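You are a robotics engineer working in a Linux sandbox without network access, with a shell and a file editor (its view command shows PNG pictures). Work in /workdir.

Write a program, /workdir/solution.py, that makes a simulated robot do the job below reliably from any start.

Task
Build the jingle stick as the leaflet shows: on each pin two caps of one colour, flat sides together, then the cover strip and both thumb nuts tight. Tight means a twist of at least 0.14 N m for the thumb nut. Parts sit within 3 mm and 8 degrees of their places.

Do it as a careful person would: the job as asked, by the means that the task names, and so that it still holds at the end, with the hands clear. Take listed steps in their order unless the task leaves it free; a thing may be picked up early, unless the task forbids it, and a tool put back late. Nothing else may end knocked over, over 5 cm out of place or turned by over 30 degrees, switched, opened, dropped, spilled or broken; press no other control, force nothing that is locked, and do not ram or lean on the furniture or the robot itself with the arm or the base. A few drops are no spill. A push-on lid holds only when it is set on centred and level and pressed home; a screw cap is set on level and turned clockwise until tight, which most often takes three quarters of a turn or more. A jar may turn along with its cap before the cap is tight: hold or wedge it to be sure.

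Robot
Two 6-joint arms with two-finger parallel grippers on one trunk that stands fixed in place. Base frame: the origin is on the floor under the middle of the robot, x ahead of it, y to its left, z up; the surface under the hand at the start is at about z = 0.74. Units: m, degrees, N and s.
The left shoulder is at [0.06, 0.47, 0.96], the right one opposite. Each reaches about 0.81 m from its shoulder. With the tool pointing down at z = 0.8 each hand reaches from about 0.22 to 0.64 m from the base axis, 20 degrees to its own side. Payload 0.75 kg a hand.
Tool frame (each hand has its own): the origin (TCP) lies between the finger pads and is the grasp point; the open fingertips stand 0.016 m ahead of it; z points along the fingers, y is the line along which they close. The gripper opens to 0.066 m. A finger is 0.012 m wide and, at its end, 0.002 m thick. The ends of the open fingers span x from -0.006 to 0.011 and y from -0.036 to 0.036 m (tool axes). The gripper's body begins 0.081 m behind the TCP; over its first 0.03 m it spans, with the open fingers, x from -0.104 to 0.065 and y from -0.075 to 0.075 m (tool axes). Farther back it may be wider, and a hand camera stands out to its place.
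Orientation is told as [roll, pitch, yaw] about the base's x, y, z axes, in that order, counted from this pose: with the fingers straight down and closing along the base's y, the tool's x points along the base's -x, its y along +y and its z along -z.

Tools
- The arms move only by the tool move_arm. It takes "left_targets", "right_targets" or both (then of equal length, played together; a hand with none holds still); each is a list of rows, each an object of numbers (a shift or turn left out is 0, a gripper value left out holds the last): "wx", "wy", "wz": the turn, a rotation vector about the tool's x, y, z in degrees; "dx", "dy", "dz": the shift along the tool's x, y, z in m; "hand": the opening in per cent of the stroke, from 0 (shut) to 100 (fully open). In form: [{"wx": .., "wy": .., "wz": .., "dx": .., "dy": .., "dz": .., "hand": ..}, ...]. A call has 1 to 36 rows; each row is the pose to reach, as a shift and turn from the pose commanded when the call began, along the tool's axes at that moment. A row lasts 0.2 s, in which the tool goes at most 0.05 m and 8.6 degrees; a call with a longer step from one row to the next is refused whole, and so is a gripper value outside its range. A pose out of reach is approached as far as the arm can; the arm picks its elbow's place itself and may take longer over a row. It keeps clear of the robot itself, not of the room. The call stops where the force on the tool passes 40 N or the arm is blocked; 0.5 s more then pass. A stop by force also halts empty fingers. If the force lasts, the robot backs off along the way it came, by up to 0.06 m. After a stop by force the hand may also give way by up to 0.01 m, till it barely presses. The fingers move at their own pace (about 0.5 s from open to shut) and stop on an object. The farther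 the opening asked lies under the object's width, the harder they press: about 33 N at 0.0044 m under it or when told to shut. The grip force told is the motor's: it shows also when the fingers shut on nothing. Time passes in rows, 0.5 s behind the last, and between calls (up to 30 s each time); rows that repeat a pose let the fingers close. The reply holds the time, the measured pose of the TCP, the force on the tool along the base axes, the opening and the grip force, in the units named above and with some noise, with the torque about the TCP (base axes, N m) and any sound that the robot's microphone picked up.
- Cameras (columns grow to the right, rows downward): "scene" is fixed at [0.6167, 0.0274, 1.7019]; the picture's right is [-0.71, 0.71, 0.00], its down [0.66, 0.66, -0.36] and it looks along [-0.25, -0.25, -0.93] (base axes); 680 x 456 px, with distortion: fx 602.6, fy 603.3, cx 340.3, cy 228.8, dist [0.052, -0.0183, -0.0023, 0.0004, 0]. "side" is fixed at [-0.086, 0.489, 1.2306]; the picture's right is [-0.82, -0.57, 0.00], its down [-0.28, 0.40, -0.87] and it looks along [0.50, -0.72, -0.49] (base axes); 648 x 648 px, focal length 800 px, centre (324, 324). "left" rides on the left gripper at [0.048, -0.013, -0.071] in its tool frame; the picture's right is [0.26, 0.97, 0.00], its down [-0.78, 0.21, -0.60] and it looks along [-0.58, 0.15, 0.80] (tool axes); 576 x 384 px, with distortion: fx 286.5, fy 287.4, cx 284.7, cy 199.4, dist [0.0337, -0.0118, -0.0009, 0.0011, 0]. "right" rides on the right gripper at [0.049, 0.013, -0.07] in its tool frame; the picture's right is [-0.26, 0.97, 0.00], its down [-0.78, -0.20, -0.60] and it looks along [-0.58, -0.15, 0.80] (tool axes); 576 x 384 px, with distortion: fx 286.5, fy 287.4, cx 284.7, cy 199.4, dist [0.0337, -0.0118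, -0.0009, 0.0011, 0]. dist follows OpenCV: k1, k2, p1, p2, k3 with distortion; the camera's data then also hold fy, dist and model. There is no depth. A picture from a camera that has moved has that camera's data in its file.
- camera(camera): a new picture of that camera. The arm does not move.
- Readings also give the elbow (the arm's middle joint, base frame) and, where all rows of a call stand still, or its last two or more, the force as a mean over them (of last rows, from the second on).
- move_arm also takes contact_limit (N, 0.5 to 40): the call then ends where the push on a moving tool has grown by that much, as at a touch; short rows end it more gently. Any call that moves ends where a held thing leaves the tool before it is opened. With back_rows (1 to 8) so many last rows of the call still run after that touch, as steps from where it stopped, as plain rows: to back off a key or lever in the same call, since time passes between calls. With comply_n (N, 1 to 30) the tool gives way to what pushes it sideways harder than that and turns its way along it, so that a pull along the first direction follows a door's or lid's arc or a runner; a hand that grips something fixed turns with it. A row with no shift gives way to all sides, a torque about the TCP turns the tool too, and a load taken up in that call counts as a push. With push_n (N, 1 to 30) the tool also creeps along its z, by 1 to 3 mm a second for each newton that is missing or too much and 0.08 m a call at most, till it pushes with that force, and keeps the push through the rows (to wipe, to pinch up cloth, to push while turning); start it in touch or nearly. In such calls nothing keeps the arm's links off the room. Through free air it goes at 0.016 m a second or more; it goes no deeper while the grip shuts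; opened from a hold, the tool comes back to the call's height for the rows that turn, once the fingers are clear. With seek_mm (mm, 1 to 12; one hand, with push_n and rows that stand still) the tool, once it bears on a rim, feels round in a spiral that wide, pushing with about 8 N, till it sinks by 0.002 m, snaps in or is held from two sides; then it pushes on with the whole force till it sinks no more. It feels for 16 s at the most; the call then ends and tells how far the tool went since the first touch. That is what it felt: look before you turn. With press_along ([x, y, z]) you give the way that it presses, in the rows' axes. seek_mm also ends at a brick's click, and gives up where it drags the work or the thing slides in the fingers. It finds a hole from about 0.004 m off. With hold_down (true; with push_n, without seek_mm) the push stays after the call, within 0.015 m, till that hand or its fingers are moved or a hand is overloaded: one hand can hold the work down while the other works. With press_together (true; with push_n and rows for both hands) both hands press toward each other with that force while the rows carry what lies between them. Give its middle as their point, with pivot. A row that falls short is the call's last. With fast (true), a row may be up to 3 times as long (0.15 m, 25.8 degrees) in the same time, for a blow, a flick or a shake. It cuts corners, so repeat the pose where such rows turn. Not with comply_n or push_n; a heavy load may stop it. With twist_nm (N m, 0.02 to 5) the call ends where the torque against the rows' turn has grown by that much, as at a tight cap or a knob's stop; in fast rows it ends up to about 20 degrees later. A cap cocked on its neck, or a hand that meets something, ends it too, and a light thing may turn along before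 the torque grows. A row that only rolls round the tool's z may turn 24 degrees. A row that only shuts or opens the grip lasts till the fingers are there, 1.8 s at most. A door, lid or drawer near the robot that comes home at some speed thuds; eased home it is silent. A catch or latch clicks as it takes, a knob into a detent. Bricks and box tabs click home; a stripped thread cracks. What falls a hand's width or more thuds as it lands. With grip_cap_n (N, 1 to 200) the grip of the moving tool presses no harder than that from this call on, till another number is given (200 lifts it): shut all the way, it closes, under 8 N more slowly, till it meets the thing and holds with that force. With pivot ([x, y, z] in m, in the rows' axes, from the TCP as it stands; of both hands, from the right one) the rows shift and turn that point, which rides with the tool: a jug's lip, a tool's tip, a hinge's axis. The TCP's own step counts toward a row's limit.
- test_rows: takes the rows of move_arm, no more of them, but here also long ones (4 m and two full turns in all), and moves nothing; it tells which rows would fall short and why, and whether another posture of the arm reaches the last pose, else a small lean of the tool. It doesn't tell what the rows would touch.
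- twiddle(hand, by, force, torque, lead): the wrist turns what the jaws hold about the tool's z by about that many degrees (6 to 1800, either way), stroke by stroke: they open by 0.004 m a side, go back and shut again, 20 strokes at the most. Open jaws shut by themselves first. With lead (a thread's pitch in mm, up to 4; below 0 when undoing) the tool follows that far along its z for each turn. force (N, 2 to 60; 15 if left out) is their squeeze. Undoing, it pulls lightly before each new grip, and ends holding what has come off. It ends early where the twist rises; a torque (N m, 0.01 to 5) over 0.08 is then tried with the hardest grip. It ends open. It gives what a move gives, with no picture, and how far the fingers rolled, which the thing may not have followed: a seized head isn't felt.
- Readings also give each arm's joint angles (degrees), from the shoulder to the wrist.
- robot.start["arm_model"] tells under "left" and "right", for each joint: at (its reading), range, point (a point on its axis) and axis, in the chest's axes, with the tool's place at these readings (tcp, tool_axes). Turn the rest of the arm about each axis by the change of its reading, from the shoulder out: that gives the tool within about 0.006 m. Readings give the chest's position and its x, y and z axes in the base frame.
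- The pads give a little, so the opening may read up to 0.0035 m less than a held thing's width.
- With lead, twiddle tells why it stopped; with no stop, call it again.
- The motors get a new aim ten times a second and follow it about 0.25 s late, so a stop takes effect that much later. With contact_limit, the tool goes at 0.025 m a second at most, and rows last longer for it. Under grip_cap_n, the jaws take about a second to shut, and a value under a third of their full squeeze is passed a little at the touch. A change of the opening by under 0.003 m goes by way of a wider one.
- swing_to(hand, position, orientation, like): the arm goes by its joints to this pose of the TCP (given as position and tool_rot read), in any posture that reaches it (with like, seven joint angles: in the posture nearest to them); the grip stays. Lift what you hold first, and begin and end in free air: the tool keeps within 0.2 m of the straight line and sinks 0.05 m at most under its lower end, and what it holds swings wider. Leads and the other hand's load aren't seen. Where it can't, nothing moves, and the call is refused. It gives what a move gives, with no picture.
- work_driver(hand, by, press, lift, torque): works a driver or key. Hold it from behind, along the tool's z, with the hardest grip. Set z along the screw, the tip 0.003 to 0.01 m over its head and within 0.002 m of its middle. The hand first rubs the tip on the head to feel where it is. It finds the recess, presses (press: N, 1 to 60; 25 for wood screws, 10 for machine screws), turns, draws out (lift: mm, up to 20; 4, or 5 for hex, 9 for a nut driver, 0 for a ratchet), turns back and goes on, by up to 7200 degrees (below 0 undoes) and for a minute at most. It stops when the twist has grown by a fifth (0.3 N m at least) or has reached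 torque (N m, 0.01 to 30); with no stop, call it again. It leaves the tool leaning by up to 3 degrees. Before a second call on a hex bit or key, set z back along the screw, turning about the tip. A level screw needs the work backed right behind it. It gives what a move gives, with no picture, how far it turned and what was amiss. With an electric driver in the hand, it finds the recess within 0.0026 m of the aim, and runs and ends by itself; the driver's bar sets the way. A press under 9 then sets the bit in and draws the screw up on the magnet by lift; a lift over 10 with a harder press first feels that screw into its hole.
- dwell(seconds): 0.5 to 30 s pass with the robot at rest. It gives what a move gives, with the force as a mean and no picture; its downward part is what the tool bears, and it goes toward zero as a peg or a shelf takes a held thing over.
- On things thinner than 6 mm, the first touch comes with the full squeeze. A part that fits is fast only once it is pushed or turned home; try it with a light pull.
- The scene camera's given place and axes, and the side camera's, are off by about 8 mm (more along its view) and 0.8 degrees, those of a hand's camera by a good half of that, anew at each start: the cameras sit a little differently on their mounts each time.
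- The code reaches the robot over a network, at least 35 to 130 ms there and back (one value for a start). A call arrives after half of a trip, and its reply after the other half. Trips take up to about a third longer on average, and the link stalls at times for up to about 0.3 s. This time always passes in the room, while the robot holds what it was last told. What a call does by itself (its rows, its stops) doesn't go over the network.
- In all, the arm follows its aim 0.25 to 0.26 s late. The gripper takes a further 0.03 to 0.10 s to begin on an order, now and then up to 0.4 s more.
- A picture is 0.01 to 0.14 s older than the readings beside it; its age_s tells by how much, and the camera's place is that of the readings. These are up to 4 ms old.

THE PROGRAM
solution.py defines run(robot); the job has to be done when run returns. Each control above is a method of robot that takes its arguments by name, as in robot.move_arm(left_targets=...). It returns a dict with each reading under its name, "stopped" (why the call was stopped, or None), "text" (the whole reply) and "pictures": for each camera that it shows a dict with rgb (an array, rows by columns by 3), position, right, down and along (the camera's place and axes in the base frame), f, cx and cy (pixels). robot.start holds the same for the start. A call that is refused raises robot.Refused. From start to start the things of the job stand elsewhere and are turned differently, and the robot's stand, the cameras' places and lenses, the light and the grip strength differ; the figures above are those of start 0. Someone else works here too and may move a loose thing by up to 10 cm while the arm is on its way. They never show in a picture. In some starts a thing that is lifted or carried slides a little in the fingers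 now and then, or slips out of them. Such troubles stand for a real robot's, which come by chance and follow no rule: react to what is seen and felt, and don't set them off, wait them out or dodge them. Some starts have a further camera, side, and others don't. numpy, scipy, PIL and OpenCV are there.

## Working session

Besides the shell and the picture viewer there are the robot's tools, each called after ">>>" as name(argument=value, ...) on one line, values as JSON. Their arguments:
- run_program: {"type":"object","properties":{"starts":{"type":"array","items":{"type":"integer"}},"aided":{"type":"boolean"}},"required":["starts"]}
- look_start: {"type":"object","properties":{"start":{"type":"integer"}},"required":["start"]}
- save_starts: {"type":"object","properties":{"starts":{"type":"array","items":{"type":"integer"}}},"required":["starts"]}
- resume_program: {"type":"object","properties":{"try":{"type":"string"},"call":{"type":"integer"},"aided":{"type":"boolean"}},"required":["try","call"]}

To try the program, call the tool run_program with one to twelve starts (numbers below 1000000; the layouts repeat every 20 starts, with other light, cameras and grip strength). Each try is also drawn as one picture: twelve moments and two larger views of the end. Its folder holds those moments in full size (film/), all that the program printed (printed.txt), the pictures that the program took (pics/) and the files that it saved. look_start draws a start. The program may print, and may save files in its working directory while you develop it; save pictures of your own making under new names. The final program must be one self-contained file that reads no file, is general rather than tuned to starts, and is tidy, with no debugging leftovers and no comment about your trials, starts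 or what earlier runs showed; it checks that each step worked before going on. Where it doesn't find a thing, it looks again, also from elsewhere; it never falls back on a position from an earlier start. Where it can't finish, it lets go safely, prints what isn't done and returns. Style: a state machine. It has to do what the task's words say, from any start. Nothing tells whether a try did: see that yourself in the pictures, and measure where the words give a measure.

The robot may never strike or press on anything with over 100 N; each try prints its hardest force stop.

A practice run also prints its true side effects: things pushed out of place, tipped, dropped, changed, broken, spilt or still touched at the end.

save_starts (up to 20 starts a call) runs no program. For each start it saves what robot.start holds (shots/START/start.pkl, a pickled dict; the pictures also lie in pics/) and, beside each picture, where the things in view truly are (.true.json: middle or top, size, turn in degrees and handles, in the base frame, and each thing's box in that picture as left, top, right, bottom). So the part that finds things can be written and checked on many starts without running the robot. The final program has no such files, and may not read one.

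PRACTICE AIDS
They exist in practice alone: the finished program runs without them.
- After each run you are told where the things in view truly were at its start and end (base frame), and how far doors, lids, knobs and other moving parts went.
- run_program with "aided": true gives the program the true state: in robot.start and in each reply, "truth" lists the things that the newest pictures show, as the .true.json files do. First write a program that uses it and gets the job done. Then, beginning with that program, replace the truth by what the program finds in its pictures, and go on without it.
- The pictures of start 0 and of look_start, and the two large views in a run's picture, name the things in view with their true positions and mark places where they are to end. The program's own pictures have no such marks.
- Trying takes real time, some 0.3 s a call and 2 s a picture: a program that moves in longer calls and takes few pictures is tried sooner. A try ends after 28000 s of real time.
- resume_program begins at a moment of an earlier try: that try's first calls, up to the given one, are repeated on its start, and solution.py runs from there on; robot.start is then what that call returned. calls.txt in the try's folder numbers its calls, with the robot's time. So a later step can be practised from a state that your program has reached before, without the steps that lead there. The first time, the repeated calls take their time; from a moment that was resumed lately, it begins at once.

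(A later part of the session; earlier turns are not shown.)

```bash
cd /workdir && wc -l src/*.py && ls dev
```

```text
   227 src/10_base.py
   197 src/20_view.py
   268 src/30_arm.py
   179 src/35_fit.py
   199 src/40_calib.py
   376 src/50_world.py
   206 src/55_plan.py
   529 src/60_job.py
  2181 total
an1.py
an10.py
an11.py
an12.py
an13.py
an14.py
an15.py
an16.py
an17.py
an18.py
an19.py
an2.py
an3.py
an4.py
an5.py
an6.py
an7.py
an8.py
an9.py
base0.py
build.sh
calls.py
cam.py
ed.py
feat.py
feats.pkl
fing.py
job_noise.py
job_survey.py
jointlog.py
kin.py
load.py
mont.py
pics.py
plot.py
rec.py
rec15.pkl
rec17.pkl
replay.py
solution_025.py
t1.py
t2.py
t3.py
t4.py
t5.py
t6.py
t7.py
tr.sh
x_creep.py
x_nut.py
x_settle.py
x_strip.py
```

```bash
cd /workdir && cat src/60_job.py
```

```text
# ----------------------------------------------------------------------------------------------------------------------
# The job: a state machine. Each state is a method that returns the next one.
# ----------------------------------------------------------------------------------------------------------------------

class Job:
    WIDE_LOOKS = ((0.32, 0.3, -12), (0.5, 0.3, 5), (0.48, 0.05, 20), (0.32, 0.02, -5))
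    CLOSE_LOOKS = ((0, -12, 0.30), (55, -12, 0.24), (100, 0, 0.19), (20, 0, 0.16), (0, 22, 0.19), (-25, -20, 0.19),
                   (-60, -10, 0.22), (-100, 0, 0.19), (0, 10, 0.17))
    # For each kind of part: how exactly it is aimed, how far it may lean, how far its pin leads in, how deep it is tried.
    THREADING = {"cap": (0.7 * MM, 0.025, 2 * MM, 4 * MM), "strip": (0.5 * MM, 0.008, 1 * MM, 6 * MM),
                 "nut": (0.5 * MM, 0.02, 1 * MM, 1.5 * MM)}
    ASIDE = {"cap": (), "strip": ((-0.09, 0.045), (-0.09, -0.045)), "nut": ((0.02, 0.0), (0.0, 0.025), (0.0, -0.025))}
    SECOND_TRIES = np.array([0, 0, 1.3, -1.3, 0, 2.4, -2.4]) * MM
    MOST_SETBACKS, MOST_REPEATS = 24, 3
    WRIST_SWING = np.radians(140)
    TIGHT, MOST_TURNS = 0.14, NUT_TRAVEL / PITCH + 2

    def __init__(self, robot):
        self.robot = robot
        self.arms = [Arm(robot, side) for side in SIDES]
        self.bench = Bench()
        self.planner = Planner(self.bench, self.arms)
        self.setbacks, self.failed = [], None
        self.seat = self.part = self.grip = self.spot = self.arm = self.held = self.errand = None
        self.turns = self.wrist_friction = 0

    def run(self, state):
        while state:
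            checkpoint(self, state.__name__)
            note("==", state.__name__, self.part, self.seat and self.seat.name)
            try:
                state = state()
            except Setback as setback:
                print(f"{state.__name__}: {setback}")
                note("SETBACK", setback)
                self.failed = state
                self.setbacks.append(str(setback))
                hopeless = len(self.setbacks) > self.MOST_SETBACKS or self.setbacks.count(str(setback)) > self.MOST_REPEATS
                state = self.finish if hopeless else self.recover

    # Looking round

    def use(self, arm):
        """Makes way for one arm."""
        for other in self.arms:
            if other is not arm:
                other.park()
        return arm

    def look_from(self, arm, pose):
        """A picture from a pose, or None if the hand can't be there."""
        points = pose.at(hand_points(STROKE))
        if arm.posture(pose) is None or self.bench.clearance(points, self.bench.columns()) < 0.015:
            return None
        if self.bench.board and self.bench.elbow_room(points) < 0.005:
            return None
        self.use(arm).travel(pose, overhead, STROKE)
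        return arm.look()

    def look_at(self, point, distance, spin=0.0, arms=None):
        """A picture of a point, by the nearest arm that can take it, or None."""
        for arm in arms or sorted(self.arms, key=lambda arm: length(point - arm.chain.shoulder)):
            for tilt in np.radians([0, 15, -12, 30]):
                view = self.look_from(arm, arm.look_pose(point, arm.bearing(point) + spin, tilt, distance))
                if view:
                    return view
        return None

    def sweep(self, shift=(0.0, 0.0)):
        """Wide pictures of the table."""
        for arm in self.arms:
            for x, y, tilt in self.WIDE_LOOKS:
                point = np.array([x + shift[0], (y + shift[1]) * arm.sign, MAT_Z])
                view = self.look_from(arm, arm.look_pose(point, 0.0, np.radians(tilt), 0.36))
                if view:
                    yield view

    def survey(self):
        """Calibrates both arms on what they see, and finds the parts."""
        bench, views = self.bench, list(self.sweep())
        bench.board = find_board(views)
        for arm in self.arms[::-1]:
            marks = np.array([mark["place"] for mark in calibrate(self.arms, views)[0]])
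            if len(marks) < 5 or not bench.board:
                bench.board = None
                raise Setback("the kit was not seen")
            marks = marks[np.argsort(np.linalg.norm(marks - arm.chain.shoulder, axis=1))]
            targets = [marks[:4].mean(0), marks[4:10].mean(0), marks[:8].mean(0)]
            for k, (spin, tilt, distance) in enumerate(self.CLOSE_LOOKS):
                poses = (arm.look_pose(target, arm.bearing(target) + arm.sign * np.radians(spin), np.radians(tilt), distance)
                         for target in (targets[k % 2], targets[2], targets[0]))
                views += [view for view in [next(filter(None, (self.look_from(arm, pose) for pose in poses)), None)] if view]
        misses = calibrate(self.arms, views)[1]
        note("calibration", {side: (len(m), round(float(np.median(m)), 2)) for side, m in misses.items()})
        bench.board = find_board(views) or bench.board
        for part in [bench.paddle] + bench.loose:
            if not bench.identify(part, views):
                part.pose = Pose(bench.board.p)
        bench.note_pedestals()
        return self.choose

    def search(self):
        """Looks for a lost part: where it was, round about there, and then all over the table."""
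        part = self.part
        near, distance = np.r_[part.pose.p[:2], MAT_Z], 0.2 if part.round else 0.3

        def views():
            yield self.look_at(near, distance)
            yield self.look_at(near, distance + 0.07, 1.2)
            for angle in np.arange(0.0, 6.0, np.pi / 2):
                yield self.look_at(near + 0.11 * heading(angle), distance + 0.03, -0.5)
            yield from self.sweep()
            yield from self.sweep((0.05, 0.17))

        if not any(self.bench.identify(part, [view]) for view in views() if view):
            raise Setback(f"the {part} was not found")
        return self.choose

    # Deciding

    def choose(self):
        """Decides on the next step."""
        bench, planner = self.bench, self.planner
        self.seat = self.spot = None
        if bench.paddle.lost:
            self.part = bench.paddle
            return self.search
        move = not planner.workable() and planner.paddle_move()
        if move:
            self.part, (self.grip, self.spot), self.errand = bench.paddle, move, self.set_down
            return self.pick
        self.seat = next((seat for seat in bench.seats if not seat.part), None)
        if self.seat:
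            return self.fetch
        self.seat = next((seat for seat in bench.seats if seat.kind == "nut" and not seat.tight), None)
        return self.hold_paddle if self.seat else self.finish

    def fetch(self):
        """Decides which part fills the next seat, and how it gets there."""
        bench, planner, seat = self.bench, self.planner, self.seat
        target = bench.seat_pose(seat)
        parts = [part for part in bench.loose if part.suits(seat) and not part.seat]
        ready = [part for part in parts if not part.lost and (part.kind != "cap" or part.flat_up == seat.flat_up)]
        for part in ready:
            if bench.sits(seat, part.pose):
                bench.fill(seat, part, part.pose)
                return self.choose
        routes = [(grip, part) for part in ready if (grip := planner.route(part, part.pose, target))]
        direct = min(routes, key=lambda route: route[0].cost, default=None)
        cost = direct[0].cost if direct else np.inf
        for self.part in ready if cost > planner.AWKWARD else []:
            detour = planner.detour(self.part, target, cost - 1.2)
            if detour:
                (self.grip, self.spot), self.errand = detour, self.set_down
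                return self.pick
        if direct:
            (self.grip, self.part), self.errand = direct, self.place
            return self.pick
        for self.part in parts:
            if self.part.lost:
                return self.search
        grips = [(grip, part) for part in parts if part not in ready
                 for arm in self.arms for grip in planner.grips(arm, part, part.pose)]
        if grips:
            (self.grip, self.part), self.errand = min(grips, key=lambda option: option[0].cost), self.turn_over
            return self.pick
        print(f"there is no way to bring {seat.name} to its place")
        return self.finish

    # Taking a part

    def pick(self):
        bench, part, grip = self.bench, self.part, self.grip
        arm = self.arm = self.use(grip.arm)
        planned = part.pose
        note("grip", arm.side, np.degrees(grip.yaw), np.degrees(grip.tilt), grip.cost, self.spot and self.spot.p)

        def grasp():
            return self.planner.grasp(part, part.pose, grip.yaw, grip.tilt)

        back, up = (0.03, 0.06) if part.round else (0.06, 0.09)
        lookouts = [grasp().shifted(up * UP - share * back * heading(grip.yaw)) for share in (1, 0.5, 0)]
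        arm.travel(arm.first_reachable(lookouts, grasp().shifted(0.045 * UP)), overhead, part.opening)
        for height in (0.024 if part is not bench.paddle else 0.035, 0.012):
            part.views = part.views[-2:] + [arm.look()]
            bench.measure(part, part.views)
            if length(part.pose.p - planned.p) > 0.012 or angle_between(part.pose.R[:, 2], planned.R[:, 2]) % 3.0 > 0.3:
                return self.choose
            arm.line(grasp().shifted(height * UP))
        arm.settle(grasp().shifted(0.012 * UP), 2 * MM, 3 * MM, 0.02)
        arm.line(grasp(), 0.004)
        arm.settle(grasp(), 1.2 * MM, 0.8 * MM, 0.02, 5)
        note("grasp miss", grasp().local(arm.tool.p) / MM, arm.force)
        arm.grip(0.0)
        note("width", arm.width, arm.squeeze)
        part.lost, part.views = True, []
        self.take_hold(arm, part.pose)
        arm.lift(0.028)
        self.look_in_hand()
        return self.errand

    def take_hold(self, arm, pose):
        """Notes that an arm's shut fingers hold the part, which had this pose, if they do."""
        if abs(arm.width - self.part.width) > 0.003:
            raise Setback(f"the fingers did not close on the {self.part}")
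        self.arm, self.held = arm, arm.tool.inverse() @ pose
        self.held.p[1] = 0.0

    def look_in_hand(self):
        """Checks that the part is still held and measures how. Gives the picture, with the part left out."""
        arm, part = self.arm, self.part
        view = arm.look()
        snug = (0.0012, 0.0006, 0.0006, 0.02, 0.03, 0.01)
        loose = (0.004, 0.002, 0.004, 0.05, 0.2, 0.05) if part.round else (0.004, 0.001, 0.003, 0.03, 0.05, 0.02)
        fit, slid = (Fit(self.bench.outlines(part), self.held, [view], spread, 0.004, [view.tool]) for spread in (snug, loose))
        note("costs", fit.cost, slid.cost)
        fit = slid if slid.cost < fit.cost - 25 else fit
        note("in hand", fit.pose.p / MM, "slid", (fit.pose.p - self.held.p) / MM, np.degrees(turn_of(fit.pose.R @ self.held.R.T)), fit.met[0], fit.shown[0], arm.width, arm.squeeze)
        if abs(arm.width - part.width) > 0.003 or fit.support() < 0.45:
            raise Setback(f"the {part} is not in the hand as it was")
        self.held = fit.pose
        view.hide(part.hull(view.tool @ self.held, 0.002))
        return view

    def floor(self, points, spare=None):
        """For a hand with these points, a function that gives the least height at which it passes over everything."""
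        bench, columns = self.bench, self.bench.columns(spare)

        def least_height(tool):
            beyond = bench.inside_board(tool.p[None])[0] < 0
            return tool.p[2] + (0.05 if beyond else 0.016) - bench.headroom(tool.at(points), columns, 0.02)

        return least_height

    def carry(self, pose):
        """Carries the held part low, but over everything on the way."""
        points = np.concatenate([self.part.hull(self.held), hand_points(self.part.width)])
        self.arm.travel(pose, self.floor(points, self.part))

    def over(self, target, height, held=None, keep=True):
        """The tool pose that holds the part at a height over target: with keep, the one nearest to the present pose."""
        held = held or palm_up(self.held)
        if keep:
            spin = turn_of(target.R.T @ self.arm.tool.R @ held.R)[2]
            tool = target @ spun(spin if self.part.round else np.pi * np.round(spin / np.pi)) @ held.inverse()
        else:
            stance = self.planner.stance(self.arm, self.part, held, target)
            if not stance:
                raise Setback(f"the {self.part} can't be brought to its place as it is held")
            tool = stance[1]
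        return tool.shifted(height * UP)

    def let_go(self):
        """Opens the fingers a little, and lifts them clear."""
        arm, part = self.arm, self.part
        self.bench.put(part, arm.tool @ self.held)
        self.held = None
        arm.grip(part.width + 0.009)
        arm.lift(0.045)

    def turn_over(self):
        """Passes a round part to the other hand, which grips it from the far side and so holds it the other way up."""
        giver, part = self.arm, self.part
        taker = next(arm for arm in self.arms if arm is not giver)
        taker.park()
        self.carry(self.planner.offer(giver, palm_up(self.held)))
        pose, views = giver.tool @ self.held, []

        def approach(gap):
            tool = self.planner.reception(taker, part, pose)
            return tool.shifted(-gap * tool.R[:, 2])

        taker.travel(approach(0.07), self.floor(hand_points(STROKE)), part.opening)
        for gap in (0.03, 0.015):
            views.append(taker.look())
            fit = Fit(part.outlines, pose, views, (0.005, 0.005, 0.005, 0.06, 0.06, 0.06), 0.008)
            note("offered", (fit.pose.p - pose.p) / MM, np.degrees(turn_of(fit.pose.R @ pose.R.T)), fit.met, fit.shown, fit.error[:3] / MM)
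            if fit.support() < 0.45:
                raise Setback(f"the {part} does not show in the other hand")
            pose = fit.pose
            taker.line(approach(gap), 0.006)
        taker.settle(approach(0.015), 1.5 * MM, 1.5 * MM, 0.02)
        taker.line(approach(0.0), 0.004)
        taker.settle(approach(0.0), 1.0 * MM, 1.2 * MM, 0.02, 4)
        taker.grip(0.0)
        note("taken", approach(0).local(taker.tool.p) / MM, taker.width, taker.squeeze, taker.force)
        self.take_hold(taker, pose)
        self.withdraw()
        self.look_in_hand()
        reaches = self.planner.stance(taker, part, palm_up(self.held), self.bench.seat_pose(self.seat), 0.03)
        return self.place if reaches else self.set_down

    # Putting a part in place

    def sight_paddle(self):
        """Measures the paddle and the held part in one picture, with the part held aside where it would hide too much."""
        bench, arm, seat = self.bench, self.arm, self.seat
        above = self.over(bench.seat_pose(seat), seat.entry + 0.016, keep=False)
        ahead, inward = heading(tool_yaw(above)), heading(tool_yaw(above) - arm.sign * np.pi / 2)
        self.carry(arm.first_reachable([above.shifted(a * ahead + b * inward) for a, b in self.ASIDE[seat.kind]], above))
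        bench.measure(bench.paddle, [self.look_in_hand()])
        if length(arm.tool.p - self.over(bench.seat_pose(seat), seat.entry + 0.016).p) > 0.01:
            self.carry(self.over(bench.seat_pose(seat), seat.entry + 0.012))
            self.look_in_hand()

    def place(self):
        """Threads a part onto its pin or studs. Where it lands on top of them instead, it is lifted and aimed anew, a
        little nearer to the camera or farther from it, which is what a picture tells least well."""
        bench, arm, part, seat = self.bench, self.arm, self.part, self.seat
        within, lean, lead, depth = self.THREADING[part.kind]
        holes = [[x, 0, 0] for x in STUD_X] if part is bench.strip else [[0, 0, 0]]
        self.use(arm)
        for attempt, shift in enumerate(self.SECOND_TRIES):
            self.sight_paddle()
            target = bench.seat_pose(seat).shifted(shift * heading(tool_yaw(arm.tool)))
            arm.line(self.over(target, seat.entry + 0.007), 0.004)
            sunk = arm.thread(self.over(target, seat.entry - lead), within, lean, depth)
            note("thread", sunk, (target.inverse() @ arm.tool @ self.held).p / MM - [0, 0, seat.entry / MM], arm.force)
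            self.look_in_hand()
            height = target.local((arm.tool @ self.held).at(holes))[:, 2].max()
            threaded = {"cap": height < seat.entry - 0.004, "strip": sunk, "nut": height < seat.entry - 0.0005 or attempt > 1}
            if threaded[part.kind]:
                down = self.over(bench.seat_pose(seat), 0.0005)
                gap = bench.headroom(down.at(hand_points(part.width)[:12]), bench.surroundings(part, target)[0], 0.003)
                down = down.shifted(UP * shortfall(gap, 0.002, 1.0))
                arm.glide(down.p)
                note("down miss", (arm.tool.p - down.p) / MM, arm.force)
                if arm.tool.p[2] < down.p[2] + 0.0055:
                    self.let_go()
                    return self.check_seat
            arm.lift(seat.entry + 0.012 - target.local((arm.tool @ self.held).p)[2])
        raise Setback(f"{seat.name} does not go on")

    def check_seat(self):
        """Looks whether the part that was let go sits where it should."""
        bench, arm, part, seat = self.bench, self.arm, self.part, self.seat
        bench.put(part, Pose(bench.seat_pose(seat).p, part.pose.R))
        views = [arm.look()]
        across = wrapped(tool_yaw(arm.tool) - arm.bearing(part.pose.p))
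        second = self.look_at(part.pose.p, 0.16 if part.round else 0.24, across - np.copysign(1.2, across), [arm])
        views += [second] if second else []
        bench.measure(bench.paddle, views)
        bench.put(part, Pose(bench.seat_pose(seat).p, part.pose.R))
        bench.measure(part, views)
        note("seated", bench.seat_pose(seat).local(part.pose.p) / MM, np.degrees(part.pose.lean))
        if not bench.sits(seat, part.pose):
            raise Setback(f"{seat.name} does not sit right")
        bench.fill(seat, part, part.pose)
        return self.choose

    def set_down(self):
        """Lays the held part on a free place of the mat."""
        bench, arm, part = self.bench, self.arm, self.part
        self.use(arm)
        held = self.planner.tippable(palm_up(self.held))
        spots = ([self.spot] if self.spot else []) + self.planner.staging(part, [arm], arm.tool.p)[:40]
        spot = next((spot for spot in spots if self.planner.stance(arm, part, held, spot)), None)
        if not spot:
            raise Setback(f"there is no place to put the {part} down")
        self.carry(self.over(spot, 0.025, held, keep=False))
        with suppress(Setback):
            self.look_in_hand()
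        down = self.over(spot, 0.0, self.planner.tippable(palm_up(self.held)))
        points = down.at(np.concatenate([part.hull(self.held), hand_points(part.width)]))
        down = down.shifted(UP * (MAT_Z + 0.0005 - points[:, 2].min()))
        arm.line(down.shifted(0.008 * UP), 0.006)
        arm.line(down, 0.003)
        arm.settle(down, 3 * MM, 0.8 * MM, 0.03, 2)
        self.let_go()
        bench.put(part, levelled(Pose(spot.p, part.pose.R)))
        part.lost = True
        return self.search

    # Screwing the nuts down

    def hold_paddle(self):
        """One hand takes hold of the paddle's far end, leaning away from the hand that will turn the nut."""
        bench, paddle, x = self.bench, self.bench.paddle, self.seat.place[0]
        arms = self.planner.turners(paddle.pose)[0]
        self.arm, holder = arms if x < 0 else arms[::-1]
        self.part, yaw = self.seat.part, paddle.pose.yaw + np.pi * (x < 0)

        def grasp():
            return self.planner.grasp(paddle, paddle.pose, yaw, np.radians(25), -np.sign(x) * 0.104)

        self.use(holder).travel(grasp().shifted(0.075 * UP), overhead, paddle.opening)
        bench.measure(paddle, [holder.look()])
        holder.settle(grasp().shifted(0.045 * UP), 1.5 * MM, 3 * MM, 0.02)
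        holder.line(grasp(), 0.005)
        holder.settle(grasp(), 1.0 * MM, 1.0 * MM, 0.015)
        holder.grip(0.0)
        note("holder", holder.width, holder.squeeze)
        if abs(holder.width - paddle.width) > 0.003:
            raise Setback("the fingers did not close on the paddle")
        self.turns = 0.0
        nut = self.seat.part.pose.p
        R = tool_attitude(self.arm.bearing(nut))
        self.arm.travel(Pose(nut + 0.05 * UP, R), overhead, self.part.opening)
        self.arm.roll(np.radians(20), 0.1)
        self.wrist_friction = self.arm.twist
        note("wrist friction", self.wrist_friction)
        return self.run_down

    def regrip_nut(self, wrist):
        """Turns the open hand back to a wrist angle and grips the nut with the wrist's axis on the stud's."""
        arm, seat = self.arm, self.seat
        arm.grip(self.part.width + 0.014)
        arm.roll(wrist - arm.wrist, 0.4)
        sunk = min(self.turns * PITCH, NUT_TRAVEL)
        guess = Pose(np.r_[self.part.pose.p[:2], self.bench.seat_pose(seat).p[2] - sunk])
        for _ in range(2):
            fit = Fit(nut_outlines, guess, [arm.look()], (0.004, 0.004, 0.001, 0.01, 0.01, 0), 0.005)
            note("nut", fit.pose.p, fit.met[0], fit.shown[0])
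            if fit.support() < 0.6:
                self.bench.empty(seat)
                raise Setback(f"{seat.name} is not on its stud")
            self.part.pose = Pose(fit.pose.p)
            tool = Pose(fit.pose.p + 0.0142 * UP, tool_attitude(tool_yaw(arm.tool)))
            if arm.tool.p[2] < tool.p[2] + 0.015:
                break
            arm.line(tool.shifted(0.012 * UP))
        arm.settle(tool, 0.8 * MM, 1.0 * MM, 0.015)
        arm.grip(0.0)
        if abs(arm.width - self.part.width) > 0.002:
            raise Setback(f"the fingers did not close on {seat.name}")

    def turn_nut(self, angle, pace, **options):
        before = self.arm.wrist
        stopped = self.arm.roll(angle, pace, **options)
        self.turns += (self.arm.wrist - before) / (2 * np.pi)
        return stopped

    def run_down(self):
        """One stroke of the wrist, until the nut meets the strip."""
        self.regrip_nut(-self.WRIST_SWING)
        stopped = self.turn_nut(2 * self.WRIST_SWING, 0.25, twist_nm=0.12)
        note("stroke", self.turns, np.degrees(self.arm.q[5]), self.arm.twist, self.arm.force, self.arm.width)
        return self.tighten if stopped or self.turns > self.MOST_TURNS else self.run_down

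    def tighten(self):
        """Turns on in small steps until the twist is well beyond what is asked."""
        arm, twists = self.arm, [0.0]
        self.regrip_nut(min(arm.wrist, 0.0))
        while len(twists) < 20 and min(twists[-2:]) < 1.6 * self.TIGHT:
            self.turn_nut(np.radians(4), 0.1)
            twists.append(arm.twist - self.wrist_friction)
        note("twists", np.array(twists), arm.width)
        if sorted(twists)[-2] > 1.3 * self.TIGHT:
            return self.check_nut
        if self.turns > self.MOST_TURNS and np.mean(twists[-6:]) < 0.45 * self.TIGHT:
            return self.take_off
        if self.turns > 1.5 * self.MOST_TURNS:
            raise Setback(f"{self.seat.name} does not get tight")
        return self.run_down

    def take_off(self):
        """Lifts off a nut that spins without catching the thread, to try it the other way up."""
        print(f"{self.seat.name} does not catch the thread")
        self.take_hold(self.arm, self.part.pose)
        self.bench.empty(self.seat)
        self.arm.lift(0.028)
        self.look_in_hand()
        self.withdraw()
        return self.turn_over

    def check_nut(self):
        """Lets go of everything, and looks whether the nut is down on the strip."""
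        bench, seat, part = self.bench, self.seat, self.part
        self.withdraw()
        views = [self.look_at(part.pose.p, 0.16, spin, [self.arm]) for spin in (-0.7, 0.7)]
        views = [view for view in views if view] or [self.arm.look()]
        bench.measure(bench.paddle, views)
        bench.measure(part, views)
        pose = part.pose
        bench.fill(seat, part, pose)
        note("nut home", bench.paddle.pose.local(pose.p) / MM, np.degrees(pose.lean))
        if bench.paddle.pose.local(pose.p)[2] > NUT_HOME + 0.0022:
            raise Setback(f"{seat.name} is stuck above the strip")
        seat.tight = True
        return self.choose

    # Setbacks and the end

    def withdraw(self):
        """Opens each hand that carries nothing and is down among the parts or faces the other, and takes it away."""
        for arm in sorted(self.arms, key=lambda arm: arm is not self.arm):
            height, facing = overhead(None) - 0.02 - arm.tool.p[2], arm.tool.R[2, 2] > -0.5
            if (facing or height > 0.005) and not (self.held and arm is self.arm):
                arm.grip(min(arm.width + 0.012, STROKE))
                if facing:
                    arm.glide(arm.tool.at([0.0, 0.0, -0.06]), 0.006)
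                    arm.park()
                else:
                    arm.lift(height)

    def recover(self):
        """Gets the hands clear, and notes what became of a part that was being carried."""
        arm, part = self.arm, self.part
        self.spot = None
        self.withdraw()
        if self.held:
            arm.grip(0.0)
            if arm.width > part.width - 0.012 and self.failed != self.set_down:
                arm.lift(0.025)
                return self.set_down
            self.let_go()
            part.lost = True
            self.withdraw()
        return self.choose if self.bench.board else self.survey

    def finish(self):
        """Lets go, takes the hands away, and tells what is not done."""
        try:
            if self.held:
                self.let_go()
            self.withdraw()
            for arm in self.arms:
                arm.park()
        except Setback as setback:
            print(f"the hands may not be clear: {setback}")
        left = [f"{seat.name} is not {'tight' if seat.part else 'in place'}" for seat in self.bench.seats
                if not seat.part or (seat.kind == "nut" and not seat.tight)]
        print("Not done: " + "; ".join(left) if left else "The jingle stick is built.")
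        return None


def run(robot):
    job = Job(robot)
    job.run(job.survey)
```

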